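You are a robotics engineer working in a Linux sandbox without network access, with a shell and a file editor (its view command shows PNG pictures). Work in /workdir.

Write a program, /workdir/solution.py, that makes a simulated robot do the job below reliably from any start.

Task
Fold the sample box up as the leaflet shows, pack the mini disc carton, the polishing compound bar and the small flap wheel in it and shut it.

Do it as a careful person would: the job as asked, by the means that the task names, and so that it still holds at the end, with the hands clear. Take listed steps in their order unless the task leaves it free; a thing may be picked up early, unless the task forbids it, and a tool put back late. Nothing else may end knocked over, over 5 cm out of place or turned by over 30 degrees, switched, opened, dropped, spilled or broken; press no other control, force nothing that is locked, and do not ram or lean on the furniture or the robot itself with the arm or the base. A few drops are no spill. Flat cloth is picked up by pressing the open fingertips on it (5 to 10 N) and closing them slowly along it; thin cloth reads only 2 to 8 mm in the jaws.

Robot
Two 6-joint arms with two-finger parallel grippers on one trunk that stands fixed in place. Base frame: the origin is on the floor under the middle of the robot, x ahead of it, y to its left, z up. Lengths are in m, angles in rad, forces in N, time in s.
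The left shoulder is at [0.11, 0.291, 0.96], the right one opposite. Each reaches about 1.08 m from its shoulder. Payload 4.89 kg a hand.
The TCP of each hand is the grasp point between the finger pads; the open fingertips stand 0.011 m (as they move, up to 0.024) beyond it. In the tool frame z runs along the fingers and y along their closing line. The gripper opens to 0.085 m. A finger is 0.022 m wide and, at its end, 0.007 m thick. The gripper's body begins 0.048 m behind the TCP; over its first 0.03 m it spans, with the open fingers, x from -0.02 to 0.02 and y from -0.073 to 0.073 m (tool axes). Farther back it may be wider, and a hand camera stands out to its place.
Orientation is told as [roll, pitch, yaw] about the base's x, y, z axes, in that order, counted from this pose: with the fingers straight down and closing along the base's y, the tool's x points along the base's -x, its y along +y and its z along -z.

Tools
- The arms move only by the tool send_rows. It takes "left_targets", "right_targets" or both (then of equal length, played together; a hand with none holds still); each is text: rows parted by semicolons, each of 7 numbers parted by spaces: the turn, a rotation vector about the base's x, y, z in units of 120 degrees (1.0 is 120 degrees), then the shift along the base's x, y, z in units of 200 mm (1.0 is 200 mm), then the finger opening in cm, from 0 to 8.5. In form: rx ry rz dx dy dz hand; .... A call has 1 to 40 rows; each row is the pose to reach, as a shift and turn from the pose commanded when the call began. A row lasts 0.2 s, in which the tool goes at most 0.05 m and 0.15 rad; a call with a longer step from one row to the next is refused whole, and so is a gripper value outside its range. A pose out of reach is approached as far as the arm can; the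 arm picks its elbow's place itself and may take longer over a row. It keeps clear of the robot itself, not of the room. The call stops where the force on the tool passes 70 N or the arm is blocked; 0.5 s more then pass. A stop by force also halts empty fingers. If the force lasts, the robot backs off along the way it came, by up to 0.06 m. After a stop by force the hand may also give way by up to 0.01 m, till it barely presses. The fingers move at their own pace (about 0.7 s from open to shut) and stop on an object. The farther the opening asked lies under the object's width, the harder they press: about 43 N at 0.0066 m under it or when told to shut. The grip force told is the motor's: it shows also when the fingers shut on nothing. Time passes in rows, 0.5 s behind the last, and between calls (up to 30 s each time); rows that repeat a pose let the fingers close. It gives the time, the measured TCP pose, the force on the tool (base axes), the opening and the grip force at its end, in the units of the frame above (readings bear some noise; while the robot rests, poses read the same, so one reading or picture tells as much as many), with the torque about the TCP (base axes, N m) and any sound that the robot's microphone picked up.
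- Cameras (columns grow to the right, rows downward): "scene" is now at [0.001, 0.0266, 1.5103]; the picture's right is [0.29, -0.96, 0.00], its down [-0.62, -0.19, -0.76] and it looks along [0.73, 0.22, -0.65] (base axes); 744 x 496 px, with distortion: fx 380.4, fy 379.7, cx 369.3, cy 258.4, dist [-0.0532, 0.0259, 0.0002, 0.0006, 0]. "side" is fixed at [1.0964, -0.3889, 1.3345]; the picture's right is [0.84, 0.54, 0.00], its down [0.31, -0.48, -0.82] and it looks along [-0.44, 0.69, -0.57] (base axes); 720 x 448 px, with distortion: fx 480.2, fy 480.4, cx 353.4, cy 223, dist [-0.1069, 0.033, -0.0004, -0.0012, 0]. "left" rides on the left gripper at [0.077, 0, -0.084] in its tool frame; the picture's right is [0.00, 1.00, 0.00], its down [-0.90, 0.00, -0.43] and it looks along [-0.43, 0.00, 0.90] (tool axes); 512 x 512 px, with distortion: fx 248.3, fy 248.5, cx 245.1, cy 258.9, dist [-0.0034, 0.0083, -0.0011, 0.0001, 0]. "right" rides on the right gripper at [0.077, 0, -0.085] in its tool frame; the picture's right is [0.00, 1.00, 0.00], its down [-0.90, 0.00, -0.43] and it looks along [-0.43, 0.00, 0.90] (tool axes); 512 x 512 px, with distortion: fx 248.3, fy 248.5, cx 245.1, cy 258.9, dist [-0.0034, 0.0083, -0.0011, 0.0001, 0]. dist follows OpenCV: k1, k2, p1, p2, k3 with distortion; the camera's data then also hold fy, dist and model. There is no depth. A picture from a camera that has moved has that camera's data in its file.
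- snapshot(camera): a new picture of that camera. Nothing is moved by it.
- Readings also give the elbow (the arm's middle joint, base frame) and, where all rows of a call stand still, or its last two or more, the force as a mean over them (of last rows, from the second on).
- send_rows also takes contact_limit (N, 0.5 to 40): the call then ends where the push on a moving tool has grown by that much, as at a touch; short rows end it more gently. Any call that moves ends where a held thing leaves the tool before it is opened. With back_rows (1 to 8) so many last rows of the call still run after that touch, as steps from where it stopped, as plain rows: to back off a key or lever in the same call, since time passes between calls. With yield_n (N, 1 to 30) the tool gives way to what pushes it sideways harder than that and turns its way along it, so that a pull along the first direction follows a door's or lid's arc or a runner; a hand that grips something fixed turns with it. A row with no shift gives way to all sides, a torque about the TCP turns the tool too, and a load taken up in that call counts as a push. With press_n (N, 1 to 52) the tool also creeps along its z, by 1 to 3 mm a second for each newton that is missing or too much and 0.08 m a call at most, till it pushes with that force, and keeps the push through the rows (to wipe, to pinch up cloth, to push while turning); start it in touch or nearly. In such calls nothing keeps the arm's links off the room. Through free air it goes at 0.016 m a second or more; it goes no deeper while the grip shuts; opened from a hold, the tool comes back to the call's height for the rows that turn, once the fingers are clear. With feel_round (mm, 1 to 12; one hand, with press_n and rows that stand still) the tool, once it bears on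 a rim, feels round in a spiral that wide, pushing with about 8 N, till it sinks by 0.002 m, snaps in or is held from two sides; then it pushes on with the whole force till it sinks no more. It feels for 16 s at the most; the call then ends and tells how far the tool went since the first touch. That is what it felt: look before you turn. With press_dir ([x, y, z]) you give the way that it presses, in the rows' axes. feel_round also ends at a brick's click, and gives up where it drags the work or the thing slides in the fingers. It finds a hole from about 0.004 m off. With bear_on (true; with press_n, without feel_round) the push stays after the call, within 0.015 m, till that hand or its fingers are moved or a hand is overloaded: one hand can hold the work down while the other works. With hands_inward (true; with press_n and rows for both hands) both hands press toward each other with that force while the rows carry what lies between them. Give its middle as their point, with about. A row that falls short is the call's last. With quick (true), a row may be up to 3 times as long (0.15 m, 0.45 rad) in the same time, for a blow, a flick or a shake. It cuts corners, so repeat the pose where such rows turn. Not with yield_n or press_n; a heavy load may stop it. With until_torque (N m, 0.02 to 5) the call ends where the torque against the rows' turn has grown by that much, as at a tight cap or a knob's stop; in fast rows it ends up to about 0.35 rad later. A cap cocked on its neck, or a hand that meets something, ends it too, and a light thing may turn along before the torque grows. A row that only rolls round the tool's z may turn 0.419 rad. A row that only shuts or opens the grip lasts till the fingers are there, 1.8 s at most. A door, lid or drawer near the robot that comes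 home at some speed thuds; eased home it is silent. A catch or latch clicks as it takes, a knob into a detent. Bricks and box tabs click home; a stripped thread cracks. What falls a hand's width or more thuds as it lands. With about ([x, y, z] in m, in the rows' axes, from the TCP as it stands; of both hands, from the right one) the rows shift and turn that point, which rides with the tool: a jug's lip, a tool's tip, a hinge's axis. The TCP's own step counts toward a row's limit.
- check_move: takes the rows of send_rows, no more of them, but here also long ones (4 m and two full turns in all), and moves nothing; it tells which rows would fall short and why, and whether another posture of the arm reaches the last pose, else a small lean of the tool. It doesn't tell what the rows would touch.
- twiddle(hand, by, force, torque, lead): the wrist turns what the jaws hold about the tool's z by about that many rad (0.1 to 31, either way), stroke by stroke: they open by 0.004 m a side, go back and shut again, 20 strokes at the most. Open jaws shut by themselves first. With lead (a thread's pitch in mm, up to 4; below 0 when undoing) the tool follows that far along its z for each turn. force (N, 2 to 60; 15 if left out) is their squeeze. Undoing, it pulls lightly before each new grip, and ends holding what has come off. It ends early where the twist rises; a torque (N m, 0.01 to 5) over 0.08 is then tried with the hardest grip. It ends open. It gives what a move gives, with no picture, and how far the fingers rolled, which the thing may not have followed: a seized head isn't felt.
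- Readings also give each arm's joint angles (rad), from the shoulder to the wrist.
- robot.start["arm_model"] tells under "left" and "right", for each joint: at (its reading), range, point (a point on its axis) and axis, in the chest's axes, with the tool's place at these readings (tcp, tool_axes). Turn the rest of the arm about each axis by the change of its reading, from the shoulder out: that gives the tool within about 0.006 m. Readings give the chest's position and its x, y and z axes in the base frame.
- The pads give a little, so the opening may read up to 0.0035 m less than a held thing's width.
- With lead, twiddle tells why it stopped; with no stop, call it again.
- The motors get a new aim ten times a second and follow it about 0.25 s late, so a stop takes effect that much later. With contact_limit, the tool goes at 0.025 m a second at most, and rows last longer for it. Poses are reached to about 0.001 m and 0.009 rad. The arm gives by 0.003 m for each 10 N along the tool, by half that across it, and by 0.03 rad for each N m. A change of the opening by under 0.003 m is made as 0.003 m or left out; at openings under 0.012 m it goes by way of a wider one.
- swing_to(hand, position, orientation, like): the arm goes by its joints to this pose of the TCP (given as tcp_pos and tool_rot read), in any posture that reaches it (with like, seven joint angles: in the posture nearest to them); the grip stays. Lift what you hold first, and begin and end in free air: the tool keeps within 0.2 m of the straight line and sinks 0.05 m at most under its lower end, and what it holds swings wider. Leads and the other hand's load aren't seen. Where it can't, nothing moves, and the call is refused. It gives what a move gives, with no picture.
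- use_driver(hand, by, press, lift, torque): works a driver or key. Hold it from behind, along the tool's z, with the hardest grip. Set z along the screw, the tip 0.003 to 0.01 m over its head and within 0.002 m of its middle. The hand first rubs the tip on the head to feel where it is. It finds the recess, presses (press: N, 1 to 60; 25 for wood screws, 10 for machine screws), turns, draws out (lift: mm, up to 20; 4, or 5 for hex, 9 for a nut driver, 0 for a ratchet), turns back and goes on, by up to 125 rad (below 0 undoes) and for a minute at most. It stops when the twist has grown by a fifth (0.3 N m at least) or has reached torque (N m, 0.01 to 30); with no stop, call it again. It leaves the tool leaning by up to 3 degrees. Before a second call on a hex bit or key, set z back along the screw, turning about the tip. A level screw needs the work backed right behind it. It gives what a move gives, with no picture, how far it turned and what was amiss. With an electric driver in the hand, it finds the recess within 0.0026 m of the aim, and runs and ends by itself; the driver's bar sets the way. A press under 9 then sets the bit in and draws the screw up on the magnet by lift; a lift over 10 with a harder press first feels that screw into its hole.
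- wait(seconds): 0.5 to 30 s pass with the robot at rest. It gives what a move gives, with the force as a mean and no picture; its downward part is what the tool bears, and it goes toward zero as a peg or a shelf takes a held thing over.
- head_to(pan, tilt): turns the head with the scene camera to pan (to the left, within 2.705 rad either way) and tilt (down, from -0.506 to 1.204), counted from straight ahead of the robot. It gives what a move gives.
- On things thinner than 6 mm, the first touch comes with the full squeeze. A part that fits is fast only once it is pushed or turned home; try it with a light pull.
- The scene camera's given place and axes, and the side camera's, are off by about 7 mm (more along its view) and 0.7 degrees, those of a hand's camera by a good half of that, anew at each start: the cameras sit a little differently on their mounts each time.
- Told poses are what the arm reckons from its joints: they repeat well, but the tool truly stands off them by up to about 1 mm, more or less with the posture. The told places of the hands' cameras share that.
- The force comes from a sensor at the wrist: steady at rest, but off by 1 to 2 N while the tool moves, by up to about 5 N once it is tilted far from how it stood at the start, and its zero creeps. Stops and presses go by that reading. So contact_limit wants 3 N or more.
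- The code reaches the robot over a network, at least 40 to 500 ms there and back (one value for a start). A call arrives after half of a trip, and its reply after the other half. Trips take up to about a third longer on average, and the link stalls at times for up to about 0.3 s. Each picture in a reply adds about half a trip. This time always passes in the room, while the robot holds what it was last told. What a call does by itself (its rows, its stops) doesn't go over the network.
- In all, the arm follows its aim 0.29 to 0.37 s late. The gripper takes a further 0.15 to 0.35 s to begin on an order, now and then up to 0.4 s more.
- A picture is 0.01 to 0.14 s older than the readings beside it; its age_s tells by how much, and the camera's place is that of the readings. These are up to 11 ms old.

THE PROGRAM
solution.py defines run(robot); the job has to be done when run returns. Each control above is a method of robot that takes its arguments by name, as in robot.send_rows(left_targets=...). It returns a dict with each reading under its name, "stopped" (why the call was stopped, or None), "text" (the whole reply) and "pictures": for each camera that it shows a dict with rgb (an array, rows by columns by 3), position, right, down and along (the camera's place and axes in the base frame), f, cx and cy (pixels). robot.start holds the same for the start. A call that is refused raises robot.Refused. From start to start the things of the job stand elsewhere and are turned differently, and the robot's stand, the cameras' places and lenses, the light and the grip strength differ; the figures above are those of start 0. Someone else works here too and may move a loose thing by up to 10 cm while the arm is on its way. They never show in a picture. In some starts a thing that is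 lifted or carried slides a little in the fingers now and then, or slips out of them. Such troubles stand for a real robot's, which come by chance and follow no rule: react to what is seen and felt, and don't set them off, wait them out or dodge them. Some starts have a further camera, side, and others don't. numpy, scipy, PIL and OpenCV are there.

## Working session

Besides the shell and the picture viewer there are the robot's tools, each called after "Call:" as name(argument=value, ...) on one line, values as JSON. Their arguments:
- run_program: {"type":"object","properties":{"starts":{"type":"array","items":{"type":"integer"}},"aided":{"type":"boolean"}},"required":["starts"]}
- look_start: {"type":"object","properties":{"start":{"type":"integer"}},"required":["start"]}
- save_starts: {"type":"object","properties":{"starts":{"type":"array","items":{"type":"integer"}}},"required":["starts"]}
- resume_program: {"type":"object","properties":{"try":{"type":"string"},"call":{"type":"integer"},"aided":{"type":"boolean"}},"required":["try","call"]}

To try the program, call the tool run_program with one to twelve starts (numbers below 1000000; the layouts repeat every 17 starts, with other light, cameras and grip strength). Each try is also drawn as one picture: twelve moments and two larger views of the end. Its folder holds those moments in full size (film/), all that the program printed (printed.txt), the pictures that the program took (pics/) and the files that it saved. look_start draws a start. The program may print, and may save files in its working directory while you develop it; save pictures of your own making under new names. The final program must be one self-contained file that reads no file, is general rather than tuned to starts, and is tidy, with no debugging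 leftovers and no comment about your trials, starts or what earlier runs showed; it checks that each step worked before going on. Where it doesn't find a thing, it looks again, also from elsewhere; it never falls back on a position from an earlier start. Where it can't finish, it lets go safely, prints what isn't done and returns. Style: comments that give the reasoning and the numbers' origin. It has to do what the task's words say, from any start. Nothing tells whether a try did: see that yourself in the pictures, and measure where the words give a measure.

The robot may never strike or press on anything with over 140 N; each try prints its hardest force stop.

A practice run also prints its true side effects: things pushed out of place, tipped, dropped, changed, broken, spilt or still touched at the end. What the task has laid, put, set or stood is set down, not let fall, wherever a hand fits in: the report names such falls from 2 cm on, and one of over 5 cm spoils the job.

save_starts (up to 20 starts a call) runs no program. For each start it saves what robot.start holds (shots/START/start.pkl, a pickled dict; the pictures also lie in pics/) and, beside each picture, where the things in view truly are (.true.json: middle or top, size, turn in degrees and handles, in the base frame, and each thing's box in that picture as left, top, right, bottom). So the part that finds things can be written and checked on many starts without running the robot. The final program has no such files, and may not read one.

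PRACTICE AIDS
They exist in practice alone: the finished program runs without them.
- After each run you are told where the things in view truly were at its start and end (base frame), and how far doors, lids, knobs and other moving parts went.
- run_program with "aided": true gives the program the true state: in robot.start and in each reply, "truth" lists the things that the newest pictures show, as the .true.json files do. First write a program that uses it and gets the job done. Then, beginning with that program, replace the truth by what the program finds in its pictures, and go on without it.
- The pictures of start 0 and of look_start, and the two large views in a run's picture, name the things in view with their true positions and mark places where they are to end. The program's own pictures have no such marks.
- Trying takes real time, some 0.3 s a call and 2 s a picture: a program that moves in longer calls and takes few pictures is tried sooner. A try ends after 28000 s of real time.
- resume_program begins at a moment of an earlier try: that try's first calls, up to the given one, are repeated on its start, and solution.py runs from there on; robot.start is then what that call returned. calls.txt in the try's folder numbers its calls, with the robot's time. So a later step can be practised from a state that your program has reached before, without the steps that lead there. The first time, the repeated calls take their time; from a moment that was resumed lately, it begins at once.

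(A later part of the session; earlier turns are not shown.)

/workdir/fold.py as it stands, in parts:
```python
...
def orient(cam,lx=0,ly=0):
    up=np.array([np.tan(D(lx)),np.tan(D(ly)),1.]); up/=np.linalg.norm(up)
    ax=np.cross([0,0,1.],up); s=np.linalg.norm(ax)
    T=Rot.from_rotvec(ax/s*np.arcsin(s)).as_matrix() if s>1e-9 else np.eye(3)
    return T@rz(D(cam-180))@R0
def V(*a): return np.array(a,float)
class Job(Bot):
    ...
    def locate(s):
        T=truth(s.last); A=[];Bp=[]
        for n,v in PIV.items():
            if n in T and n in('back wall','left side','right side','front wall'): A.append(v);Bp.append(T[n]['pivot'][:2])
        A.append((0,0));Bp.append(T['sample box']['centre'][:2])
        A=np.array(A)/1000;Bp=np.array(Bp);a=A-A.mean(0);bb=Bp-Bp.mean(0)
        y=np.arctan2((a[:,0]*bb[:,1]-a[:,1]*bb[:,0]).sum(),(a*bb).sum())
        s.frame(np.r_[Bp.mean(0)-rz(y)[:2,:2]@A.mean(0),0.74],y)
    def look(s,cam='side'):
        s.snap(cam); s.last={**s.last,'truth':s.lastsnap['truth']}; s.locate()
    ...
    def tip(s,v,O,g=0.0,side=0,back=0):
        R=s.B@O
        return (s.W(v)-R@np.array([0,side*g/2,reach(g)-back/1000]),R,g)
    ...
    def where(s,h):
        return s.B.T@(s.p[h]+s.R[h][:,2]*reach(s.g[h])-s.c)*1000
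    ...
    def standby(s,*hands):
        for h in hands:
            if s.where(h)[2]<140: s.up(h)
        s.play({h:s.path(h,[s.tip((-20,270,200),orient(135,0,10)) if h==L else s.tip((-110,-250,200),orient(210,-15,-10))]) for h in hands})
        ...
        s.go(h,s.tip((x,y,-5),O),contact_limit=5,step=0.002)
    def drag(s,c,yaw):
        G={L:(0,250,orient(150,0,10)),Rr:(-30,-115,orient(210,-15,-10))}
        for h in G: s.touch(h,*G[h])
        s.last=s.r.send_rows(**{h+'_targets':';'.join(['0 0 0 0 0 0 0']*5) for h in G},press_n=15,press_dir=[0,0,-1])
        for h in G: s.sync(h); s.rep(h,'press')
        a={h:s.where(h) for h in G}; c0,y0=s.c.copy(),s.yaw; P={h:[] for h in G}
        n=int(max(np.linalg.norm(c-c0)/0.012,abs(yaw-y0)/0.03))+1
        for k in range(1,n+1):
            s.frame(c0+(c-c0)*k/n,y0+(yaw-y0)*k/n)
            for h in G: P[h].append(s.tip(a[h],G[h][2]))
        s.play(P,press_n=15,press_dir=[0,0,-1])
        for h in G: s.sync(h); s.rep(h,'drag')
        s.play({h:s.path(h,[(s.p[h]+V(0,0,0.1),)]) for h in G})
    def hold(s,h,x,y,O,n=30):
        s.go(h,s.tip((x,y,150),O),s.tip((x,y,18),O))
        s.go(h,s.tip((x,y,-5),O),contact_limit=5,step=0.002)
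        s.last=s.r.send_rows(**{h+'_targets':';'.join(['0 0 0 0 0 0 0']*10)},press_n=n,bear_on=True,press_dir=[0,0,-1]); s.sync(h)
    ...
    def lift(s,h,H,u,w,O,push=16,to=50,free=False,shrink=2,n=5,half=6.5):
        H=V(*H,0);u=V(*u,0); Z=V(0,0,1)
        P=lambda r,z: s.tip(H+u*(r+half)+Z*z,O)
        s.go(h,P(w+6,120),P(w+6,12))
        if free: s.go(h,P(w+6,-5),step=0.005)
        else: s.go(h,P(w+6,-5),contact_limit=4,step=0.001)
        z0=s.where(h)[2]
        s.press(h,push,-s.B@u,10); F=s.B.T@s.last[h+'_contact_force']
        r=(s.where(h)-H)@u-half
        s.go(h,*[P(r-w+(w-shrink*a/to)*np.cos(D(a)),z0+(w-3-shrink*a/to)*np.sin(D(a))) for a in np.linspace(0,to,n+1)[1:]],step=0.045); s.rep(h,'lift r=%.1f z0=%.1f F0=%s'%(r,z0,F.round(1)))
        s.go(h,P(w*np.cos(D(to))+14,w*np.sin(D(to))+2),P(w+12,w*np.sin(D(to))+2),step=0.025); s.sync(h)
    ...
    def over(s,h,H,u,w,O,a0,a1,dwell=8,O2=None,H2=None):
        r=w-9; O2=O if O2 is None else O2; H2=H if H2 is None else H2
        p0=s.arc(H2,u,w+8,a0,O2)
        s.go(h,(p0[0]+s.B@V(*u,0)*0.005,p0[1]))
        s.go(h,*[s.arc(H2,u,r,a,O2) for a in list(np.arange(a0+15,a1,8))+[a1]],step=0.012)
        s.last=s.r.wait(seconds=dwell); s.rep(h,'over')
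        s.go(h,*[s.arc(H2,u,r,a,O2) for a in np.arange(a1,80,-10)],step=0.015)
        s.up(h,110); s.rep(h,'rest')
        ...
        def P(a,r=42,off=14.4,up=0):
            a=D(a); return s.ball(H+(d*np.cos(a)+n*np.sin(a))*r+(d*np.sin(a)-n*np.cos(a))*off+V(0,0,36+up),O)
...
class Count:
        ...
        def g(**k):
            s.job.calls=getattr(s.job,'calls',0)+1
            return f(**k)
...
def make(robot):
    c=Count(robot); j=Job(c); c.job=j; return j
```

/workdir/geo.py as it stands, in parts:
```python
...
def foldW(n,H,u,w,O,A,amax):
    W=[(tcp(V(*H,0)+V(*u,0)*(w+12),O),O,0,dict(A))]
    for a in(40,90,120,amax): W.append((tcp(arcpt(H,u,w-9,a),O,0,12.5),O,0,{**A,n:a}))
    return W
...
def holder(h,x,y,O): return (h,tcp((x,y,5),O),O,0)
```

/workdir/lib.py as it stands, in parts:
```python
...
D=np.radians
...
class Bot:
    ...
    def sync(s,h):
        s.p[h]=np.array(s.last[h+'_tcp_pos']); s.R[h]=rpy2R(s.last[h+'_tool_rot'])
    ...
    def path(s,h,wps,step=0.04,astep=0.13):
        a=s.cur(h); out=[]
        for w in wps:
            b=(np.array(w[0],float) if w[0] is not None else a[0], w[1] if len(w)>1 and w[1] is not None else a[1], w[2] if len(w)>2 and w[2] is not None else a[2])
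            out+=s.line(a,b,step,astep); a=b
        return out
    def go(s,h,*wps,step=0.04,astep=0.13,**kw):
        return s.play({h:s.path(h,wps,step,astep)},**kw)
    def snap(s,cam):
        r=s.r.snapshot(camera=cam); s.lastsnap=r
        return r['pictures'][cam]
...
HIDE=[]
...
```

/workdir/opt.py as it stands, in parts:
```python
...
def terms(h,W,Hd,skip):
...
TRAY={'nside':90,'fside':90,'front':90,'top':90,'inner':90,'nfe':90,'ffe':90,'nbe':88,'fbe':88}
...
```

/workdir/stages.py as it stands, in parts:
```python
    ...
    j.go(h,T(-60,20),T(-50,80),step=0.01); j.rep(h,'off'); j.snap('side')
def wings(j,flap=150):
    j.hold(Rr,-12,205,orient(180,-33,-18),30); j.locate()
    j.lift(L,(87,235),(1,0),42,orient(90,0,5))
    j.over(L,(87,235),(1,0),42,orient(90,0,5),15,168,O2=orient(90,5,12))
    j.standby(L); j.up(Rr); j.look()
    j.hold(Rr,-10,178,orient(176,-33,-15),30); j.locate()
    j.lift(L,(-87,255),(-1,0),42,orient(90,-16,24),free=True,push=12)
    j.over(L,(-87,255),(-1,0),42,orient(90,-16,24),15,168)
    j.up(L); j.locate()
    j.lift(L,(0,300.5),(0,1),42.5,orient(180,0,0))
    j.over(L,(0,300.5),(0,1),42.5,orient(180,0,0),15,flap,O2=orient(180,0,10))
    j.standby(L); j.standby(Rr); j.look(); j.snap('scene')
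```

Call:
resume_program(try="035_start13", call=154, aided=true)

```text
start 13: the program ran to its end; ended at 504 s after 48 calls; force stops 0; side effects: none; picture: runs/036_start13/film.png
truly, at the start (base frame, m): sample box middle [0.73, -0.069, 0.741], turned -3.0 degrees; mini disc carton middle [0.683, -0.404, 0.75], turned 58.0 degrees; sample box inside top [0.73, -0.067, 0.743], turned -3.0 degrees; polishing compound bar middle [0.845, -0.463, 0.75], turned -105.0 degrees; small flap wheel middle [0.89, -0.325, 0.75], turned -159.0 degrees; sample box left back ear middle [0.619, 0.048, 0.741], turned to 0.0 degrees (shut 90.0, open 0.0); sample box left lid wing middle [0.635, 0.159, 0.741], turned to 0.0 degrees (shut 90.0, open 0.0); sample box back wall middle [0.736, 0.043, 0.741], turned to -0.0 degrees (shut 90.0, open 0.0); sample box lid middle [0.741, 0.15, 0.741], turned to 0.0 degrees (shut 90.0, open 0.0); sample box left side middle [0.613, -0.063, 0.741], turned to 0.0 degrees (shut 90.0, open 0.0); sample box right back ear middle [0.853, 0.037, 0.741], turned to 0.0 degrees (shut 90.0, open 0.0); sample box lid flap middle [0.747, 0.252, 0.741], turned to 0.0 degrees (shut 90.0, open 0.0); sample box right lid wing middle [0.848, 0.148, 0.741], turned to 0.0 degrees (shut 90.0, open 0.0); sample box left front ear middle [0.608, -0.176, 0.741], turned to -0.0 degrees (shut 90.0, open 0.0); sample box right side middle [0.847, -0.075, 0.741], turned to 0.0 degrees (shut 90.0, open 0.0); sample box front wall middle [0.725, -0.181, 0.741], turned to -0.0 degrees (shut 90.0, open 0.0)
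truly, at the end (base frame, m): sample box middle [0.693, 0.112, 0.742], turned -4.0 degrees; mini disc carton middle [0.683, -0.404, 0.75], turned 58.0 degrees; sample box inside top [0.693, 0.113, 0.743], turned -4.0 degrees; polishing compound bar middle [0.845, -0.463, 0.75], turned -105.0 degrees; small flap wheel middle [0.89, -0.325, 0.75], turned -159.0 degrees; sample box lid flap middle [0.712, 0.413, 0.763], turned to 86.6 degrees (shut 90.0, open 0.0); sample box lid middle [0.707, 0.331, 0.741], turned to 0.0 degrees (shut 90.0, open 0.0); sample box left lid wing middle [0.601, 0.341, 0.742], turned to 0.3 degrees (shut 90.0, open 0.0); sample box right lid wing middle [0.814, 0.327, 0.742], turned to 0.3 degrees (shut 90.0, open 0.0); sample box left front ear middle [0.626, 0.032, 0.766], turned to 89.6 degrees (shut 90.0, open 0.0); sample box wall top middle [0.688, 0.028, 0.792], turned to 93.9 degrees (shut 90.0, open 0.0); sample box back wall middle [0.7, 0.224, 0.742], turned to -0.1 degrees (shut 90.0, open 0.0); sample box left back ear middle [0.636, 0.199, 0.766], turned to 90.0 degrees (shut 90.0, open 0.0); sample box front wall middle [0.687, 0.025, 0.767], turned to 89.5 degrees (shut 90.0, open 0.0); sample box inner wall middle [0.688, 0.032, 0.767], turned to 85.2 degrees (shut 90.0, open 0.0); sample box right back ear middle [0.761, 0.192, 0.766], turned to 87.5 degrees (shut 90.0, open 0.0)
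truly, parts that move: sample box left back ear turns from 90 (shut) to 0 (open) degrees: 0 at the start, 0 to 90.1 on the way, 90 at the end; sample box left lid wing turns from 90 (shut) to 0 (open) degrees: 0 at the start, 0 to 0.9 on the way, 0.3 at the end; sample box back wall turns from 90 (shut) to 0 (open) degrees: -0 at the start, -0.1 to 0.4 on the way, -0.1 at the end; sample box lid turns from 90 (shut) to 0 (open) degrees: 0 at the start, -0.4 to 0.1 on the way, 0 at the end; sample box left side turns from 90 (shut) to 0 (open) degrees: 0 at the start, 0 to 91.5 on the way, 91.4 at the end; sample box right back ear turns from 90 (shut) to 0 (open) degrees: 0 at the start, 0 to 87.6 on the way, 87.5 at the end; sample box lid flap turns from 90 (shut) to 0 (open) degrees: 0 at the start, 0 to 146.6 on the way, 86.6 at the end; sample box right lid wing turns from 90 (shut) to 0 (open) degrees: 0 at the start, 0 to 0.3 on the way, 0.3 at the end
#8 lift r=34.7 z0=0.8 F0=[ 3.6 -0.2  5.6] e [-2.1 -0.1 -2.7] F [ 0.1 -0.7  0. ] [0.695, 0.113, 0.742]  -3.0  
#12 over e [-0.  -0.1 -0.1] F [ 0.8 -1.1  0.9] [0.695, 0.113, 0.742]  -3.0  
#14 rest e [0. 0. 0.] F [ 0.4 -1.2  0.3] [0.696, 0.113, 0.742]  -3.0  
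#25 lift r=45.6 z0=-5.0 F0=[-11.8   1.3   4.9] e [ 4.  -0.6 -1.2] F [ 0.3 -1.3  0.9] [0.695, 0.113, 0.742]  -3.0  
#29 over e [-0.2  0.5 -0. ] F [ 0.4 -1.3  1.6] [0.694, 0.113, 0.742]  -4.0  
#31 rest e [0. 0. 0.] F [ 0.4 -1.2  0.6] [0.694, 0.113, 0.742]  -4.0  
#36 lift r=40.7 z0=-0.2 F0=[ 1.1 15.7  0.5] e [ 0.6 -1.2  4.8] F [-1.8 12.6 11. ] [0.694, 0.112, 0.742]  -4.0 lf=54 
#40 over e [-0.3  0.9  1.2] F [1.6 0.2 3. ] [0.694, 0.112, 0.742]  -4.0 lf=147 
#42 rest e [0. 0. 0.] F [ 0.3 -0.6  0.1] [0.694, 0.112, 0.742]  -4.0 lf=87
```

```bash
cd /workdir; python3 - <<'E'
s=open('/workdir/fold.py').read()
s=s.replace("if n in T and n in('back wall','left side','right side','front wall'): A","if n in T and (n in('back wall','left side','right side','front wall') or 'lid' in n and all(abs(T[k]['now'])<2 for k in('back wall','lid') if k in T)): A")
s=s.replace("if free: s.go(h,P(w+6,-5),step=0.005)","if free: s.go(h,P(w+6,-5 if free is True else free),step=0.005)")
open('/workdir/fold.py','w').write(s)
s=open('/workdir/stages.py').read()
s=s.replace("orient(90,-16,24),free=True,push=12)","orient(90,-16,24),free=6.6,push=14)").replace("def wings(j,flap=150)","def wings(j,flap=166)")
open('/workdir/stages.py','w').write(s)
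E
```

```text
(no output)
```

Call:
resume_program(try="035_start13", call=154, aided=true)

```text
start 13: the program ran to its end; ended at 504 s after 48 calls; force stops 0; side effects: none; picture: runs/037_start13/film.png
truly, at the start (base frame, m): sample box middle [0.73, -0.069, 0.741], turned -3.0 degrees; mini disc carton middle [0.683, -0.404, 0.75], turned 58.0 degrees; sample box inside top [0.73, -0.067, 0.743], turned -3.0 degrees; polishing compound bar middle [0.845, -0.463, 0.75], turned -105.0 degrees; small flap wheel middle [0.89, -0.325, 0.75], turned -159.0 degrees; sample box left back ear middle [0.619, 0.048, 0.741], turned to 0.0 degrees (shut 90.0, open 0.0); sample box left lid wing middle [0.635, 0.159, 0.741], turned to 0.0 degrees (shut 90.0, open 0.0); sample box back wall middle [0.736, 0.043, 0.741], turned to -0.0 degrees (shut 90.0, open 0.0); sample box lid middle [0.741, 0.15, 0.741], turned to 0.0 degrees (shut 90.0, open 0.0); sample box left side middle [0.613, -0.063, 0.741], turned to 0.0 degrees (shut 90.0, open 0.0); sample box right back ear middle [0.853, 0.037, 0.741], turned to 0.0 degrees (shut 90.0, open 0.0); sample box lid flap middle [0.747, 0.252, 0.741], turned to 0.0 degrees (shut 90.0, open 0.0); sample box right lid wing middle [0.848, 0.148, 0.741], turned to 0.0 degrees (shut 90.0, open 0.0); sample box left front ear middle [0.608, -0.176, 0.741], turned to -0.0 degrees (shut 90.0, open 0.0); sample box right side middle [0.847, -0.075, 0.741], turned to 0.0 degrees (shut 90.0, open 0.0); sample box front wall middle [0.725, -0.181, 0.741], turned to -0.0 degrees (shut 90.0, open 0.0)
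truly, at the end (base frame, m): sample box middle [0.692, 0.112, 0.742], turned -4.0 degrees; mini disc carton middle [0.683, -0.404, 0.75], turned 58.0 degrees; sample box inside top [0.692, 0.114, 0.743], turned -4.0 degrees; polishing compound bar middle [0.845, -0.463, 0.75], turned -105.0 degrees; small flap wheel middle [0.89, -0.325, 0.75], turned -159.0 degrees; sample box lid flap middle [0.713, 0.409, 0.762], turned to 97.3 degrees (shut 90.0, open 0.0); sample box lid middle [0.707, 0.331, 0.741], turned to 0.0 degrees (shut 90.0, open 0.0); sample box left lid wing middle [0.601, 0.341, 0.742], turned to 0.3 degrees (shut 90.0, open 0.0); sample box right lid wing middle [0.814, 0.326, 0.742], turned to 0.2 degrees (shut 90.0, open 0.0); sample box left front ear middle [0.624, 0.033, 0.766], turned to 89.6 degrees (shut 90.0, open 0.0); sample box wall top middle [0.686, 0.029, 0.792], turned to 93.9 degrees (shut 90.0, open 0.0); sample box back wall middle [0.7, 0.224, 0.742], turned to -0.0 degrees (shut 90.0, open 0.0); sample box left back ear middle [0.635, 0.199, 0.766], turned to 90.0 degrees (shut 90.0, open 0.0); sample box front wall middle [0.686, 0.025, 0.767], turned to 89.5 degrees (shut 90.0, open 0.0); sample box inner wall middle [0.686, 0.032, 0.767], turned to 85.2 degrees (shut 90.0, open 0.0); sample box right back ear middle [0.76, 0.192, 0.766], turned to 87.5 degrees (shut 90.0, open 0.0)
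truly, parts that move: sample box left back ear turns from 90 (shut) to 0 (open) degrees: 0 at the start, 0 to 90.1 on the way, 90 at the end; sample box left lid wing turns from 90 (shut) to 0 (open) degrees: 0 at the start, 0 to 0.8 on the way, 0.3 at the end; sample box back wall turns from 90 (shut) to 0 (open) degrees: -0 at the start, -0.1 to 0.1 on the way, -0 at the end; sample box lid turns from 90 (shut) to 0 (open) degrees: 0 at the start, -0.1 to 0.1 on the way, 0 at the end; sample box left side turns from 90 (shut) to 0 (open) degrees: 0 at the start, 0 to 91.5 on the way, 91.4 at the end; sample box right back ear turns from 90 (shut) to 0 (open) degrees: 0 at the start, 0 to 87.6 on the way, 87.5 at the end; sample box lid flap turns from 90 (shut) to 0 (open) degrees: 0 at the start, 0 to 163.2 on the way, 97.3 at the end; sample box right lid wing turns from 90 (shut) to 0 (open) degrees: 0 at the start, 0 to 0.2 on the way, 0.2 at the end
#8 lift r=31.0 z0=0.8 F0=[ 3.7 -0.9  5.8] e [-0.3  0.5 -3.6] F [ 0.3 -0.6  0.4] [0.695, 0.113, 0.742]  -3.0  
#12 over e [ 0.4 -0.1  0.1] F [ 0.9 -0.9  0.7] [0.695, 0.113, 0.742]  -3.0  
#14 rest e [0. 0. 0.] F [ 0.2 -1.   0.4] [0.695, 0.113, 0.742]  -3.0  
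#25 lift r=32.4 z0=6.6 F0=[-5.6 -1.4  3.2] e [ 1.4 -0.1 -0.5] F [ 0.4 -1.5  0.8] [0.695, 0.113, 0.742]  -4.0  
#29 over e [-0.3 -0.3  0.2] F [ 0.1 -1.3  1.7] [0.694, 0.113, 0.742]  -4.0  
#31 rest e [0. 0. 0.] F [ 0.7 -1.6  0.8] [0.694, 0.113, 0.742]  -4.0  
#36 lift r=40.1 z0=-0.2 F0=[ 0.  15.5  0.5] e [ 0.3 -1.3  5. ] F [-0.1 12.6 11.3] [0.693, 0.112, 0.742]  -4.0 lf=54 
#40 over e [0.7 0.2 0.7] F [1.5 0.4 2.9] [0.693, 0.112, 0.742]  -4.0 lf=163 
#42 rest e [0. 0. 0.] F [ 0.8 -0.8  0.1] [0.693, 0.112, 0.742]  -4.0 lf=97
```

```bash
cd /workdir; sed -n '155,166p' runs/037_start13/calls.txt | tr '\n' ';'; grep -l "wing" runs/0*/printed.txt; grep -h "rlw\|llw" runs/0*/printed.txt | cut -c1-200 | head; ls runs/037_start13/film runs/037_start13/pics | tr '\n' ' ' | tail -c 600
```

```text
155 379.4 s snapshot;156 383.4 s send_rows;157 385.8 s send_rows;158 388.6 s send_rows;159 391.4 s send_rows;160 395.2 s send_rows;161 398.0 s send_rows;162 400.7 s send_rows;163 402.1 s send_rows;164 403.3 s send_rows;165 408.1 s send_rows;166 416.8 s wait;runs/002_start3/printed.txt
#30 lift r=40.3 z0=-0.1 F0=[16.1 -0.5  0.6] e [-0.1  0.4  4.6] F [13.7  2.4  9.5] [0.69, 0.115, 0.742]  -2.0 tilt 0 rlw=51 rs=22 
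#31 rest e [0. 0. 0.] F [-0.3 -0.4  0.1] [0.69, 0.115, 0.742]  -2.0 tilt 0 rlw=22 rs=22 
#36 lift r=40.5 z0=-0.2 F0=[-0.2 18.2  1.3] e [ 0.4 -0.2  4.5] F [-2.3 13.4 11.6] [0.69, 0.115, 0.742]  -2.0 tilt 0 lf=53 rlw=22 rs=22 
#37 rest e [0. 0. 0.] F [ 0.  -0.6  0.2] [0.691, 0.115, 0.742]  -2.0 tilt 0 lf=23 rlw=22 rs=22 
runs/037_start13/film: 00_379s.png 01_379s.png 02_379s.png 03_401s.png 04_424s.png 05_450s.png 06_450s.png 07_474s.png 08_499s.png 09_504s.png 10_504s.png 11_504s.png  runs/037_start13/pics: 199_scene.json 199_scene.png 200_side.json 200_side.png 219_side.json 219_side.png 251_side.json 251_side.png 252_scene.json 252_scene.png 
```

```bash
cd /workdir; python3 -c "
import cv2
a=cv2.imread('runs/037_start13/film/03_401s.png'); print(a.shape)
b=cv2.imread('runs/037_start13/film/05_450s.png')
cv2.imwrite('v/a.png',__import__('numpy').vstack([a,b]))"
```

```text
(400, 640, 3)
```

View /workdir/v/a.png

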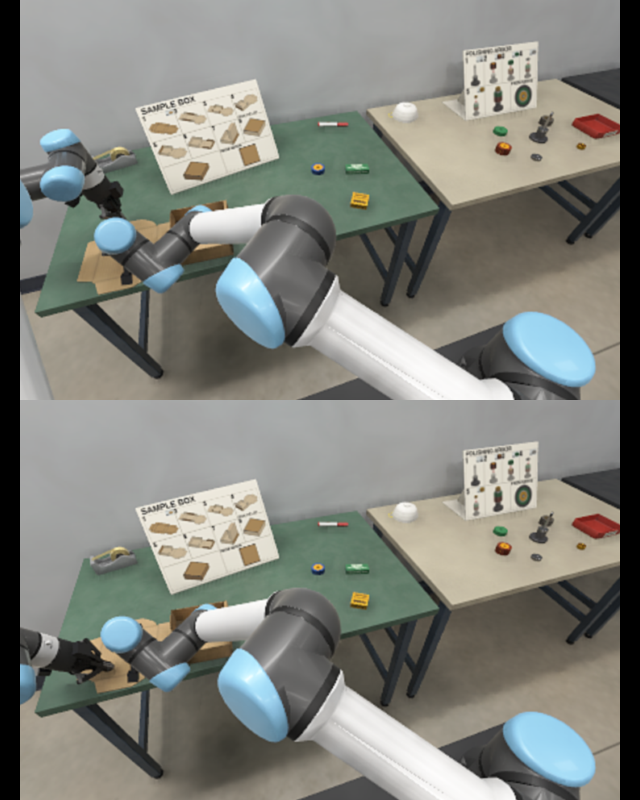

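```bash
cd /workdir; cat > solution.py <<'E'
import sys; sys.path.insert(0,'/workdir')
from stages import *
def run(robot):
    j=make(robot); j.look(); HIDE.extend(['ear','side','inner','front','top']); j.g[L]=j.g[Rr]=0
    h=L; print(j.where(Rr))
    for O,y in((orient(90,0,5),235),(orient(90),235),(orient(90),215)):
      for x in(115,141.5,150):
        j.go(h,j.tip((x,y,25),O),j.tip((x,y,12),O)); j.go(h,j.tip((x,y,-5),O),contact_limit=4,step=0.001); print(x,y,j.where(h).round(1),j.last['left_contact_force'])
      s=''
      for k in range(9):
        j.go(h,(j.p[h]-j.B@V(0.003,0,0),)); F=j.B.T@j.last['left_contact_force']; e=j.B.T@(np.array(j.last['left_tcp_pos'])-j.p[h])*1000+j.where(h)
        s+=' (%.1f %.1f|%.0f %.0f)'%(e[0]-6.5,e[2],F[0],F[2])
      print(s); j.go(h,(j.p[h]+j.B@V(0.01,0,0),),(j.p[h]+j.B@V(0.01,0,0.02),)); j.sync(h)
E
```

```text
(no output)
```

Call:
resume_program(try="037_start13", call=159, aided=true)

```text
start 13: the program ran to its end; ended at 467 s after 49 calls; force stops 0; side effects: sample box lid is still touched; picture: runs/038_start13/film.png
truly, at the start (base frame, m): sample box middle [0.73, -0.069, 0.741], turned -3.0 degrees; mini disc carton middle [0.683, -0.404, 0.75], turned 58.0 degrees; sample box inside top [0.73, -0.067, 0.743], turned -3.0 degrees; polishing compound bar middle [0.845, -0.463, 0.75], turned -105.0 degrees; small flap wheel middle [0.89, -0.325, 0.75], turned -159.0 degrees; sample box left back ear middle [0.619, 0.048, 0.741], turned to 0.0 degrees (shut 90.0, open 0.0); sample box left lid wing middle [0.635, 0.159, 0.741], turned to 0.0 degrees (shut 90.0, open 0.0); sample box back wall middle [0.736, 0.043, 0.741], turned to -0.0 degrees (shut 90.0, open 0.0); sample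 box lid middle [0.741, 0.15, 0.741], turned to 0.0 degrees (shut 90.0, open 0.0); sample box left side middle [0.613, -0.063, 0.741], turned to 0.0 degrees (shut 90.0, open 0.0); sample box right back ear middle [0.853, 0.037, 0.741], turned to 0.0 degrees (shut 90.0, open 0.0); sample box lid flap middle [0.747, 0.252, 0.741], turned to 0.0 degrees (shut 90.0, open 0.0); sample box right lid wing middle [0.848, 0.148, 0.741], turned to 0.0 degrees (shut 90.0, open 0.0); sample box left front ear middle [0.608, -0.176, 0.741], turned to -0.0 degrees (shut 90.0, open 0.0); sample box right side middle [0.847, -0.075, 0.741], turned to 0.0 degrees (shut 90.0, open 0.0); sample box front wall middle [0.725, -0.181, 0.741], turned to -0.0 degrees (shut 90.0, open 0.0)
truly, at the end (base frame, m): sample box middle [0.694, 0.114, 0.742], turned -2.0 degrees; mini disc carton middle [0.683, -0.404, 0.75], turned 58.0 degrees; sample box inside top [0.694, 0.116, 0.743], turned -2.0 degrees; polishing compound bar middle [0.845, -0.463, 0.75], turned -105.0 degrees; small flap wheel middle [0.89, -0.325, 0.75], turned -159.0 degrees; sample box lid middle [0.703, 0.333, 0.741], turned to 0.1 degrees (shut 90.0, open 0.0); sample box right lid wing middle [0.81, 0.332, 0.742], turned to 1.0 degrees (shut 90.0, open 0.0); sample box left lid wing middle [0.596, 0.341, 0.742], turned to 0.3 degrees (shut 90.0, open 0.0); sample box back wall middle [0.699, 0.226, 0.741], turned to -0.1 degrees (shut 90.0, open 0.0); sample box left back ear middle [0.635, 0.2, 0.766], turned to 90.0 degrees (shut 90.0, open 0.0); sample box lid flap middle [0.707, 0.436, 0.742], turned to 0.2 degrees (shut 90.0, open 0.0); sample box right back ear middle [0.76, 0.196, 0.766], turned to 87.5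 degrees (shut 90.0, open 0.0); sample box left side middle [0.603, 0.118, 0.767], turned to 91.4 degrees (shut 90.0, open 0.0); sample box right side middle [0.785, 0.11, 0.767], turned to 91.3 degrees (shut 90.0, open 0.0); sample box inner wall middle [0.691, 0.034, 0.767], turned to 85.2 degrees (shut 90.0, open 0.0); sample box wall top middle [0.691, 0.031, 0.792], turned to 94.0 degrees (shut 90.0, open 0.0)
truly, parts that move: sample box left back ear turns from 90 (shut) to 0 (open) degrees: 0 at the start, 0 to 90.1 on the way, 90 at the end; sample box left lid wing turns from 90 (shut) to 0 (open) degrees: 0 at the start, 0 to 0.3 on the way, 0.3 at the end; sample box back wall turns from 90 (shut) to 0 (open) degrees: -0 at the start, -0.1 to 0.1 on the way, -0.1 at the end; sample box lid turns from 90 (shut) to 0 (open) degrees: 0 at the start, -0.1 to 0.1 on the way, 0.1 at the end; sample box left side turns from 90 (shut) to 0 (open) degrees: 0 at the start, 0 to 91.5 on the way, 91.4 at the end; sample box right back ear turns from 90 (shut) to 0 (open) degrees: 0 at the start, 0 to 87.6 on the way, 87.5 at the end; sample box lid flap turns from 90 (shut) to 0 (open) degrees: 0 at the start, 0 to 0.2 on the way, 0.2 at the end; sample box right lid wing turns from 90 (shut) to 0 (open) degrees: 0 at the start, 0 to 3.1 on the way, 1 at the end
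[-11.69674226 204.344675     8.3659786 ]
115 235 [115.1 235.2   3.5] [0.8, -0.2, 2.3]
141.5 235 [141.5 235.1   0.7] [0.5, -0.3, 1.5]
150 235 [150.2 235.1   0.8] [0.2, -1.4, 2.0]
 (141.1 0.9|0 1) (137.6 0.8|1 1) (135.0 0.6|1 1) (131.8 0.9|1 2) (129.5 1.0|1 2) (126.5 2.8|1 5) (124.5 3.2|3 6) (121.2 3.5|3 5) (118.1 3.6|4 6)
115 235 [114.9 234.3   2.9] [0.5, -0.1, 1.9]
141.5 235 [ 1.414e+02  2.350e+02 -2.000e-01] [0.1, 0.0, 1.3]
150 235 [ 1.504e+02  2.352e+02 -1.000e-01] [0.0, 0.0, 1.4]
 (141.2 -0.1|0 1) (137.8 -0.2|1 2) (135.3 -0.0|1 1) (132.2 -0.2|1 1) (129.4 -0.3|2 1) (128.4 0.9|9 -0) (127.4 1.1|14 0) (125.8 1.5|17 0) (123.8 2.1|21 0)
115 215 [115.1 215.3   2.7] [0.2, -1.0, 1.5]
141.5 215 [141.4 214.1  -0. ] [0.5, -0.2, 1.0]
150 215 [ 1.501e+02  2.150e+02 -1.000e-01] [0.2, 0.0, 1.8]
 (140.9 -0.3|0 1) (138.3 -0.2|1 1) (135.2 -0.3|1 1) (131.7 -0.2|1 1) (129.2 -0.3|1 1) (126.9 -0.0|2 0) (125.8 0.5|10 -0) (124.8 1.0|17 0) (123.7 2.1|21 0)
```

```bash
cd /workdir
python3 - <<'E'
s=open('/workdir/fold.py').read()
s=s.replace("def drag(s,c,yaw):\n        G={L:(0,250,orient(150,0,10)),Rr:(-30,-115,orient(210,-15,-10))}","def drag(s,c,yaw,G=None):\n        G=G or {L:(0,250,orient(150,0,10)),Rr:(-30,-115,orient(210,-15,-10))}")
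open('/workdir/fold.py','w').write(s)
s=open('/workdir/stages.py').read()
s=s.replace("orient(90,-16,24),free=6.6,push=14)","orient(90,-16,24),free=-3,push=12)").replace("j.lift(L,(87,235),(1,0),42,orient(90,0,5))","j.lift(L,(87,235),(1,0),42,orient(90))").replace("j.over(L,(87,235),(1,0),42,orient(90,0,5)","j.over(L,(87,235),(1,0),42,orient(90)")
open('/workdir/stages.py','w').write(s)
E
cat > solution.py <<'E'
import sys; sys.path.insert(0,'/workdir')
from stages import *
def run(robot):
    j=make(robot); j.look(); HIDE.extend(['ear','side','inner','front','top']); j.g[L]=j.g[Rr]=0
    j.drag(j.c+V(-0.018,0,0),D(1),{L:(0,250,orient(150,0,10)),Rr:(0,-30,orient(180,-15,-5))}); j.standby(L,Rr); j.look()
    wings(j)
E
```

```text
(no output)
```

Call:
resume_program(try="035_start13", call=154, aided=true)

```text
start 13: the program ran to its end; ended at 524 s after 59 calls; force stops 0; side effects: none; picture: runs/039_start13/film.png
truly, at the start (base frame, m): sample box middle [0.73, -0.069, 0.741], turned -3.0 degrees; mini disc carton middle [0.683, -0.404, 0.75], turned 58.0 degrees; sample box inside top [0.73, -0.067, 0.743], turned -3.0 degrees; polishing compound bar middle [0.845, -0.463, 0.75], turned -105.0 degrees; small flap wheel middle [0.89, -0.325, 0.75], turned -159.0 degrees; sample box left back ear middle [0.619, 0.048, 0.741], turned to 0.0 degrees (shut 90.0, open 0.0); sample box left lid wing middle [0.635, 0.159, 0.741], turned to 0.0 degrees (shut 90.0, open 0.0); sample box back wall middle [0.736, 0.043, 0.741], turned to -0.0 degrees (shut 90.0, open 0.0); sample box lid middle [0.741, 0.15, 0.741], turned to 0.0 degrees (shut 90.0, open 0.0); sample box left side middle [0.613, -0.063, 0.741], turned to 0.0 degrees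 (shut 90.0, open 0.0); sample box right back ear middle [0.853, 0.037, 0.741], turned to 0.0 degrees (shut 90.0, open 0.0); sample box lid flap middle [0.747, 0.252, 0.741], turned to 0.0 degrees (shut 90.0, open 0.0); sample box right lid wing middle [0.848, 0.148, 0.741], turned to 0.0 degrees (shut 90.0, open 0.0); sample box left front ear middle [0.608, -0.176, 0.741], turned to -0.0 degrees (shut 90.0, open 0.0); sample box right side middle [0.847, -0.075, 0.741], turned to 0.0 degrees (shut 90.0, open 0.0); sample box front wall middle [0.725, -0.181, 0.741], turned to -0.0 degrees (shut 90.0, open 0.0)
truly, at the end (base frame, m): sample box middle [0.68, 0.113, 0.742], turned 0.0 degrees; mini disc carton middle [0.683, -0.404, 0.75], turned 58.0 degrees; sample box inside top [0.68, 0.115, 0.743], turned 0.0 degrees; polishing compound bar middle [0.845, -0.463, 0.75], turned -105.0 degrees; small flap wheel middle [0.89, -0.325, 0.75], turned -159.0 degrees; sample box lid flap middle [0.682, 0.411, 0.762], turned to 97.5 degrees (shut 90.0, open 0.0); sample box lid middle [0.681, 0.332, 0.741], turned to 0.0 degrees (shut 90.0, open 0.0); sample box right lid wing middle [0.765, 0.335, 0.761], turned to 99.0 degrees (shut 90.0, open 0.0); sample box left lid wing middle [0.574, 0.336, 0.742], turned to 0.3 degrees (shut 90.0, open 0.0); sample box left front ear middle [0.618, 0.03, 0.766], turned to 89.6 degrees (shut 90.0, open 0.0); sample box wall top middle [0.679, 0.029, 0.792], turned to 93.9 degrees (shut 90.0, open 0.0); sample box back wall middle [0.68, 0.225, 0.742], turned to -0.0 degrees (shut 90.0, open 0.0); sample box left back ear middle [0.618, 0.196, 0.766], turned to 89.9 degrees (shut 90.0, open 0.0); sample box front wall middle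 [0.679, 0.026, 0.767], turned to 89.5 degrees (shut 90.0, open 0.0); sample box right back ear middle [0.743, 0.197, 0.766], turned to 87.4 degrees (shut 90.0, open 0.0); sample box inner wall middle [0.679, 0.033, 0.767], turned to 85.3 degrees (shut 90.0, open 0.0)
truly, parts that move: sample box left back ear turns from 90 (shut) to 0 (open) degrees: 0 at the start, 0 to 90.1 on the way, 89.9 at the end; sample box left lid wing turns from 90 (shut) to 0 (open) degrees: 0 at the start, 0 to 0.3 on the way, 0.3 at the end; sample box back wall turns from 90 (shut) to 0 (open) degrees: -0 at the start, -0.1 to 0.1 on the way, -0 at the end; sample box lid turns from 90 (shut) to 0 (open) degrees: 0 at the start, -0.1 to 0.1 on the way, 0 at the end; sample box left side turns from 90 (shut) to 0 (open) degrees: 0 at the start, 0 to 91.5 on the way, 91.4 at the end; sample box right back ear turns from 90 (shut) to 0 (open) degrees: 0 at the start, 0 to 87.6 on the way, 87.4 at the end; sample box lid flap turns from 90 (shut) to 0 (open) degrees: 0 at the start, 0 to 163.5 on the way, 97.5 at the end; sample box right lid wing turns from 90 (shut) to 0 (open) degrees: 0 at the start, 0 to 166.2 on the way, 99 at the end
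#6 press e [0. 0. 0.] F [-2.8 -1.4 16.2] [0.695, 0.112]  -3.0  
#6 press e [0. 0. 0.] F [-1.2 -2.4 13.8] [0.695, 0.112]  -3.0  
#7 drag e [0. 0. 0.] F [ 6.4 -0.6 12.7] [0.683, 0.113]  0.0  
#7 drag e [0. 0. 0.] F [ 4.3 -1.8 14. ] [0.683, 0.113]  0.0  
#19 lift r=40.5 z0=-0.1 F0=[14.7  1.2  0.5] e [0.2 1.1 3.9] F [13.1  2.   8.5] [0.682, 0.114, 0.742]  0.0 rlw=51 
#23 over e [1.  1.3 1.5] F [ 3.2 -1.1  3.6] [0.681, 0.114, 0.742]  1.0 rlw=166 
#25 rest e [0. 0. 0.] F [ 0.3 -1.2  0.4] [0.681, 0.114, 0.742]  1.0 rlw=99 
#36 lift r=42.4 z0=-3.0 F0=[-11.7   3.6   3.1] e [ 3.7 -1.1  0.1] F [ 0.1 -1.3  0.6] [0.682, 0.114, 0.742]  0.0 rlw=99 
#40 over e [0.3 0.1 0.2] F [ 0.1 -1.4  1.4] [0.682, 0.114, 0.742]  0.0 rlw=99 
#42 rest e [0. 0. 0.] F [ 0.8 -1.2  0.6] [0.682, 0.114, 0.742]  0.0 rlw=99 
#47 lift r=40.2 z0=-0.2 F0=[-0.3 16.1  0.9] e [ 0.5 -0.   4.3] F [-1.2 12.2 10. ] [0.681, 0.113, 0.742]  0.0 lf=52 rlw=99 
#51 over e [-0.2  0.9  0.3] F [1.2 0.2 2.8] [0.681, 0.113, 0.742]  -1.0 lf=164 rlw=99 
#53 rest e [0. 0. 0.] F [-0.2 -0.5  0.4] [0.681, 0.113, 0.742]  -1.0 lf=98 rlw=99
```

```bash
cd /workdir; sed -n 80,200p geo.py; cat kin.py; cat opt.py | head -60
```

```text
        s+='\n    %s arms %.0f %s slackW %.0f slackH %.0f q6 %.1f %.1f'%(n,*a,1000*min(k['slack'] for k in J),1000*j['slack'],max(abs(k['q6']) for k in J),abs(j['q6']))
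    print(s)
def arcpt(H,u,r,a):
    H=V(*H,1.4);u=V(*u,0); Z=V(0,0,1); a=D(a)
    v=H+(u*np.cos(a)+Z*np.sin(a))*r+(u*np.sin(a)-Z*np.cos(a))*14.4; v[2]=max(v[2],14)
    return v
def foldW(n,H,u,w,O,A,amax):
    W=[(tcp(V(*H,0)+V(*u,0)*(w+12),O),O,0,dict(A))]
    for a in(40,90,120,amax): W.append((tcp(arcpt(H,u,w-9,a),O,0,12.5),O,0,{**A,n:a}))
    return W
def earW(n,sx,sy,O,A,lean=0):
    k=V(sx*np.sin(D(lean)),0,np.cos(D(lean))); d=V(0,sy,0); nn=V(-sx*np.cos(D(lean)),0,np.sin(D(lean))); H=V(sx*91.5,sy*83,1.4); W=[]
    for a0 in(-25,45,90,120,150):
        a=D(a0); v=H+(d*np.cos(a)+nn*np.sin(a))*42+(d*np.sin(a)-nn*np.cos(a))*(14.4 if a0>0 else 30); v=v+k*(34-v[2])/k[2]
        W.append((tcp(v,O,0,12.5),O,0,{**A,n:a0}))
    return W
def holder(h,x,y,O): return (h,tcp((x,y,5),O),O,0)
import numpy as np
from lib import *
BASE={'left':np.array([0.06,0.42,0.96]),'right':np.array([0.06,-0.42,0.96])}
A2,A3,D4,D5,D6=0.425,0.3922,0.1333,0.0997,0.142
def ik(h,p,R):
    """returns dict: stretch (m left), points, q6"""
    s=1 if h=='left' else -1
    z=R[:,2]; w=p-D6*z-0.1*z*0; w=p-(D6+0.0996)*z if False else p-0.242*z
    v=w-BASE[h]; r=np.hypot(v[0],v[1]); a=np.arctan2(v[1],v[0])+s*np.arcsin(min(1,D4/r))
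    e=np.array([np.cos(a),np.sin(a),0]); n=np.array([-np.sin(a),np.cos(a),0])
    k=np.cross(z,n); k/=np.linalg.norm(k)   # wrist1 -> wrist2
    w1=w-D5*k
    d=w1-BASE[h]; u,zz=d@e,d[2]; L=np.hypot(u,zz)
    Lc=min(L,A2+A3-1e-6)
    b=np.arctan2(zz,u)+np.arccos((A2**2+Lc**2-A3**2)/(2*A2*Lc))
    el=BASE[h]+A2*(np.cos(b)*e+np.array([0,0,np.sin(b)]))
    q6=np.arctan2(-R[:,0]@np.cross(z,k),-R[:,0]@k)
    return dict(slack=A2+A3-L,w2=w,w1=w1,f=w1+s*D4*n,el=el,n=s*n,k=k,q6=q6,sh=BASE[h])
def capsules(h,p,R,g=0):
    j=ik(h,p,R); z=R[:,2]; x=R[:,0]; y=R[:,1]; n=j['n']
    wy=0.055+0.15*g
    C=[(p+z*0.012,p-z*0.02,0.014+g/2),(p-z*0.065+y*wy,p-z*0.065-y*wy,0.016),(p-z*0.03,p-z*0.07,0.025+g/2),
       (p-z*0.09,j['w2']-z*0.02,0.042),(p-z*0.095+x*0.078,p-z*0.095-x*0.045,0.026),
       (j['w2'],j['w1'],0.045),(j['w1']-n*0.02,j['f']+n*0.02,0.046),(j['f'],j['el'],0.045),
       (j['el']+n*0.02,j['el']-n*0.16,0.062),(j['el']-n*0.137,j['sh']-n*0.137,0.056)]
    return C,j
NAMES='tip knuckle link body cam w2 w1 fore elbow upper'.split()
def segd(a,b,c,d):
    t=np.linspace(0,1,12)[:,None]; P=a+(b-a)*t; v=d-c
    s=np.clip((P-c)@v/(v@v),0,1)[:,None]
    return np.linalg.norm(P-c-s*v,axis=1).min()
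def clearance(l,r):
    CL,_=capsules('left',*l); CR,_=capsules('right',*r)
    return min((segd(a,b,c,d)-r1-r2,NAMES[i],NAMES[j]) for i,(a,b,r1) in enumerate(CL) for j,(c,d,r2) in enumerate(CR))
if __name__=='__main__':
    for h,p,r,q,el in [('left',[0.5376,0.4616,1.0468],[-0.002,0,0.004],-0.368,[0.044,0.4059,1.3851]),('right',[0.5558,-0.0731,1.0278],[0.002,0,0],0.386,[0.1601,-0.3721,1.37]),('left',[0.8779,-0.1586,0.9991],[-0.003,-0.613,-0.002],0.468,[0.4059,0.197,1.067]),('left',[0.8793,-0.07,1.0003],[0,-0.607,-0.002],0.387,[0.3741,0.256,1.1951])]:
        j=ik(h,np.array(p),rpy2R(r)); print(j['slack'],j['q6'],q,j['el'],el,j['w2'],j['w1'])
    import pickle
    m=pickle.load(open('shots/0/start.pkl','rb'))['arm_model']
    for h in m:
        P=np.array(m[h]['point']);A=np.array(m[h]['axis'])
        def dist(i,j):
            c=np.cross(A[i],A[j]); d=P[j]-P[i]
            return abs(d@c)/np.linalg.norm(c) if np.linalg.norm(c)>0.1 else np.linalg.norm(np.cross(d,A[i]))
        print(dist(1,3),dist(3,4),dist(4,6),(P[6]-P[0])@A[1],m[h]['tcp'][2]-P[5][2])
from geo import *
import sys
def segs(C): return np.array([c[0] for c in C]),np.array([c[1] for c in C]),np.array([c[2] for c in C])
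T=np.linspace(0,1,8)[None,:,None,None]
MASK=np.array([[i>4 or j>4 or (i==3 and j==3) for j in range(10)] for i in range(10)])
def arms(CA,CB):
    a,b,r=segs(CA);c,d,q=segs(CB)
    Pp=a[:,None,None]+(b-a)[:,None,None]*T; v=d-c
    s=np.clip(((Pp-c)*v).sum(-1)/(v*v).sum(-1),0,1)
    return (np.linalg.norm(Pp-c-s[...,None]*v,axis=-1).min(1)-r[:,None]-q)[MASK].min()*1000
CC={}
def cl(A,skip):
    k=(tuple(sorted(A.items())),skip)
    if k not in CC:
        c,n=cloud(A,skip); CC[k]=c[c[:,2]>3][::2] if (c[:,2]>3).sum()>2 else np.array([[0,0,-500.]])
    return CC[k]
def terms(h,W,Hd,skip):
    t={}
    t['work']=min(dist(cl(A,()),p,R,g)[:,[1,3,4,5,6,7,8]].min()+4 for p,R,g,A in W)
    t['workf']=min(dist(cl(A,skip),p,R,g)[:,[0,2]].min()+6 for p,R,g,A in W)
    t['hold']=min(dist(cl(A,()),*Hd[1:]).min() for p,R,g,A in W)
    sk=skin(*Hd[1:])[::2]
    t['low']=min(skin(p,R,g)[240:,2].min() for p,R,g in [W[0][:3],Hd[1:]])
    t['hands']=min(min(dist(sk,p,R,g).min(),dist(skin(p,R,g)[::2],*Hd[1:]).min()) for p,R,g,A in W)-5
    t['arms']=t['slackW']=t['slackH']=t['q6']=999
    for n,lay in LAY.items():
        CB,jb=kin.capsules(Hd[0],*lay.w(*Hd[1:3]),0)
        t['slackH']=min(t['slackH'],jb['slack']*1000); t['q6']=min(t['q6'],(2.8-abs(jb['q6']))*100+15)
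        for p,R,g,A in W[::2]:
            CA,ja=kin.capsules(h,*lay.w(p,R),g/1000)
            t['arms']=min(t['arms'],arms(CA,CB)-10); t['slackW']=min(t['slackW'],ja['slack']*1000); t['q6']=min(t['q6'],(2.8-abs(ja['q6']))*100+15)
    return t
def search(tag,make,lo,hi,n=900,seed=0):
    rng=np.random.default_rng(seed); lo=np.array(lo,float); hi=np.array(hi,float)
    def f(x):
        t=terms(*make(x)); v=np.array(list(t.values())); return -np.log(np.exp(-np.minimum(v,60)/5).sum())*5,t
    X=[lo+(hi-lo)*rng.random(len(lo)) for _ in range(n//4)]; S=[f(x)[0] for x in X]
    for it in range(n*3//4):
        o=np.argsort(S)[::-1][:12]; a,b,c=rng.choice(o,3,replace=False)
        x=np.clip(X[a]+(X[b]-X[c])*0.6+(hi-lo)*0.04*rng.normal(size=len(lo)),lo,hi); X.append(x); S.append(f(x)[0])
    x=np.round(X[int(np.argmax(S))]); s,t=f(x)
    print(tag,x.astype(int).tolist(),'%.0f'%s,' '.join('%s %.0f'%kv for kv in t.items()),flush=True); return x
S={'nside':75,'fside':75}
E4={**S,'nfe':88,'ffe':88,'nbe':88,'fbe':88}
TRAY={'nside':90,'fside':90,'front':90,'top':90,'inner':90,'nfe':90,'ffe':90,'nbe':88,'fbe':88}
HL=[-60,-65,100,-35,-35]; HH=[60,65,300,15,15]
def H(x,h='right'): return holder(h,x[0],x[1],orient(*x[2:5]))
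JOBS={
'nside':(lambda x:('left',foldW('nside',(-91.5,x[1]+x[5]),(-1,0),51.5,orient(90,x[6],x[7]),{},135),H(x),('nside',)),[-60,-40,100,-35,-35,-20,-25,0],[60,40,300,15,15,35,0,25]),
'fside':(lambda x:('left',foldW('fside',(91.5,x[1]+x[5]),(1,0),51.5,orient(90,x[6],x[7]),{'nside':75},135),H(x),('fside',)),[-60,-40,100,-35,-35,-20,0,0],[60,40,300,15,15,35,15,25]),
'ffe':(lambda x:('left',earW('ffe',1,-1,orient(*x[5:8]),S),H(x),('ffe',)),HL+[30,-15,-15],HH+[230,20,20]),
'nfe':(lambda x:('left',earW('nfe',-1,-1,orient(*x[5:8]),S),H(x),('nfe',)),HL+[30,-15,-15],HH+[230,20,20]),
'nfeR':(lambda x:('right',earW('nfe',-1,-1,orient(*x[5:8]),S),H(x,'left'),('nfe',)),[-60,-65,30,-20,-10,100,-25,-25],[60,65,230,20,30,300,10,10]),
'fbe':(lambda x:('left',earW('fbe',1,1,orient(*x[5:8]),S),H(x),('fbe',)),HL+[30,-15,-15],HH+[230,20,20]),
'nbe':(lambda x:('left',earW('nbe',-1,1,orient(*x[5:8]),S),H(x),('nbe',)),HL+[30,-15,-15],HH+[230,20,20]),
'nwing':(lambda x:('left',foldW('nwing',(-87,x[5]),(-1,0),42,orient(90,x[6],x[7]),TRAY,165),H(x),('nwing',)),[-60,175,100,-35,-35,205,-25,0],[70,240,300,15,15,255,0,25]),
'fwing':(lambda x:('left',foldW('fwing',(87,x[5]),(1,0),42,orient(90,x[6],x[7]),{**TRAY,'nwing':98},165),H(x),('fwing',)),[-60,175,100,-35,-35,205,0,0],[70,240,300,15,15,255,15,25]),
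'flap':(lambda x:('left',foldW('flap',(x[5],300.5),(0,1),42.5,orient(180,x[6],x[7]),{**TRAY,'nwing':98,'fwing':98},170),H(x),('flap',)),[-60,185,100,-35,-35,-30,-15,0],[70,240,300,15,15,30,15,20]),
}
if __name__=='__main__':
```

```bash
cd /workdir; python3 - <<'E'
from opt import *
for y in(250,262):
 for hx,hy,O in((-10,178,orient(176,-33,-15)),(10,185,orient(180,-30,-18)),(-12,205,orient(180,-33,-18))):
  for lean in(-10,-15):
    W=foldW('nwing',(-87,y),(-1,0),42,orient(90,lean,0),TRAY,50)[:2]
    t=terms('left',W+W[-1:],holder('right',hx,hy,O),('nwing',)); print(y,hx,hy,lean,' '.join('%s %.0f'%kv for kv in t.items()))
E
```

```text
250 -10 178 -10 work 20 workf 163 hold 15 low 29 hands 0 arms 23 slackW 402 slackH 16 q6 119
250 -10 178 -15 work 20 workf 163 hold 15 low 29 hands 1 arms 27 slackW 423 slackH 16 q6 118
250 10 185 -10 work 20 workf 163 hold 17 low 30 hands 12 arms 33 slackW 402 slackH -9 q6 119
250 10 185 -15 work 20 workf 163 hold 17 low 30 hands 14 arms 31 slackW 423 slackH -9 q6 118
250 -12 205 -10 work 20 workf 163 hold 21 low 28 hands -16 arms 4 slackW 402 slackH 10 q6 119
250 -12 205 -15 work 20 workf 163 hold 21 low 28 hands -12 arms 9 slackW 423 slackH 10 q6 118
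262 -10 178 -10 work 20 workf 175 hold 15 low 29 hands 11 arms 33 slackW 403 slackH 16 q6 116
262 -10 178 -15 work 20 workf 175 hold 15 low 29 hands 12 arms 36 slackW 424 slackH 16 q6 115
262 10 185 -10 work 20 workf 175 hold 17 low 30 hands 21 arms 43 slackW 403 slackH -9 q6 116
262 10 185 -15 work 20 workf 175 hold 17 low 30 hands 25 arms 41 slackW 424 slackH -9 q6 115
262 -12 205 -10 work 20 workf 175 hold 21 low 28 hands -6 arms 14 slackW 403 slackH 10 q6 116
262 -12 205 -15 work 20 workf 175 hold 21 low 28 hands -6 arms 19 slackW 424 slackH 10 q6 115
```

```bash
cd /workdir; cat >> stages.py <<'E'
def nwing(j):
    j.hold(Rr,-10,178,orient(176,-33,-15),30); j.locate()
    j.lift(L,(-87,262),(-1,0),42,orient(90,-10,0),free=-2,push=14)
    j.over(L,(-87,262),(-1,0),42,orient(90,-10,0),15,168,O2=orient(90,-16,24),H2=(-87,252))
    j.standby(L); j.standby(Rr); j.look(); j.snap('scene')
E
cat > solution.py <<'E'
import sys; sys.path.insert(0,'/workdir')
from stages import *
def run(robot):
    j=make(robot); j.look(); HIDE.extend(['ear','side','inner','front','top']); j.g[L]=j.g[Rr]=0
    nwing(j)
E
```

```text
(no output)
```

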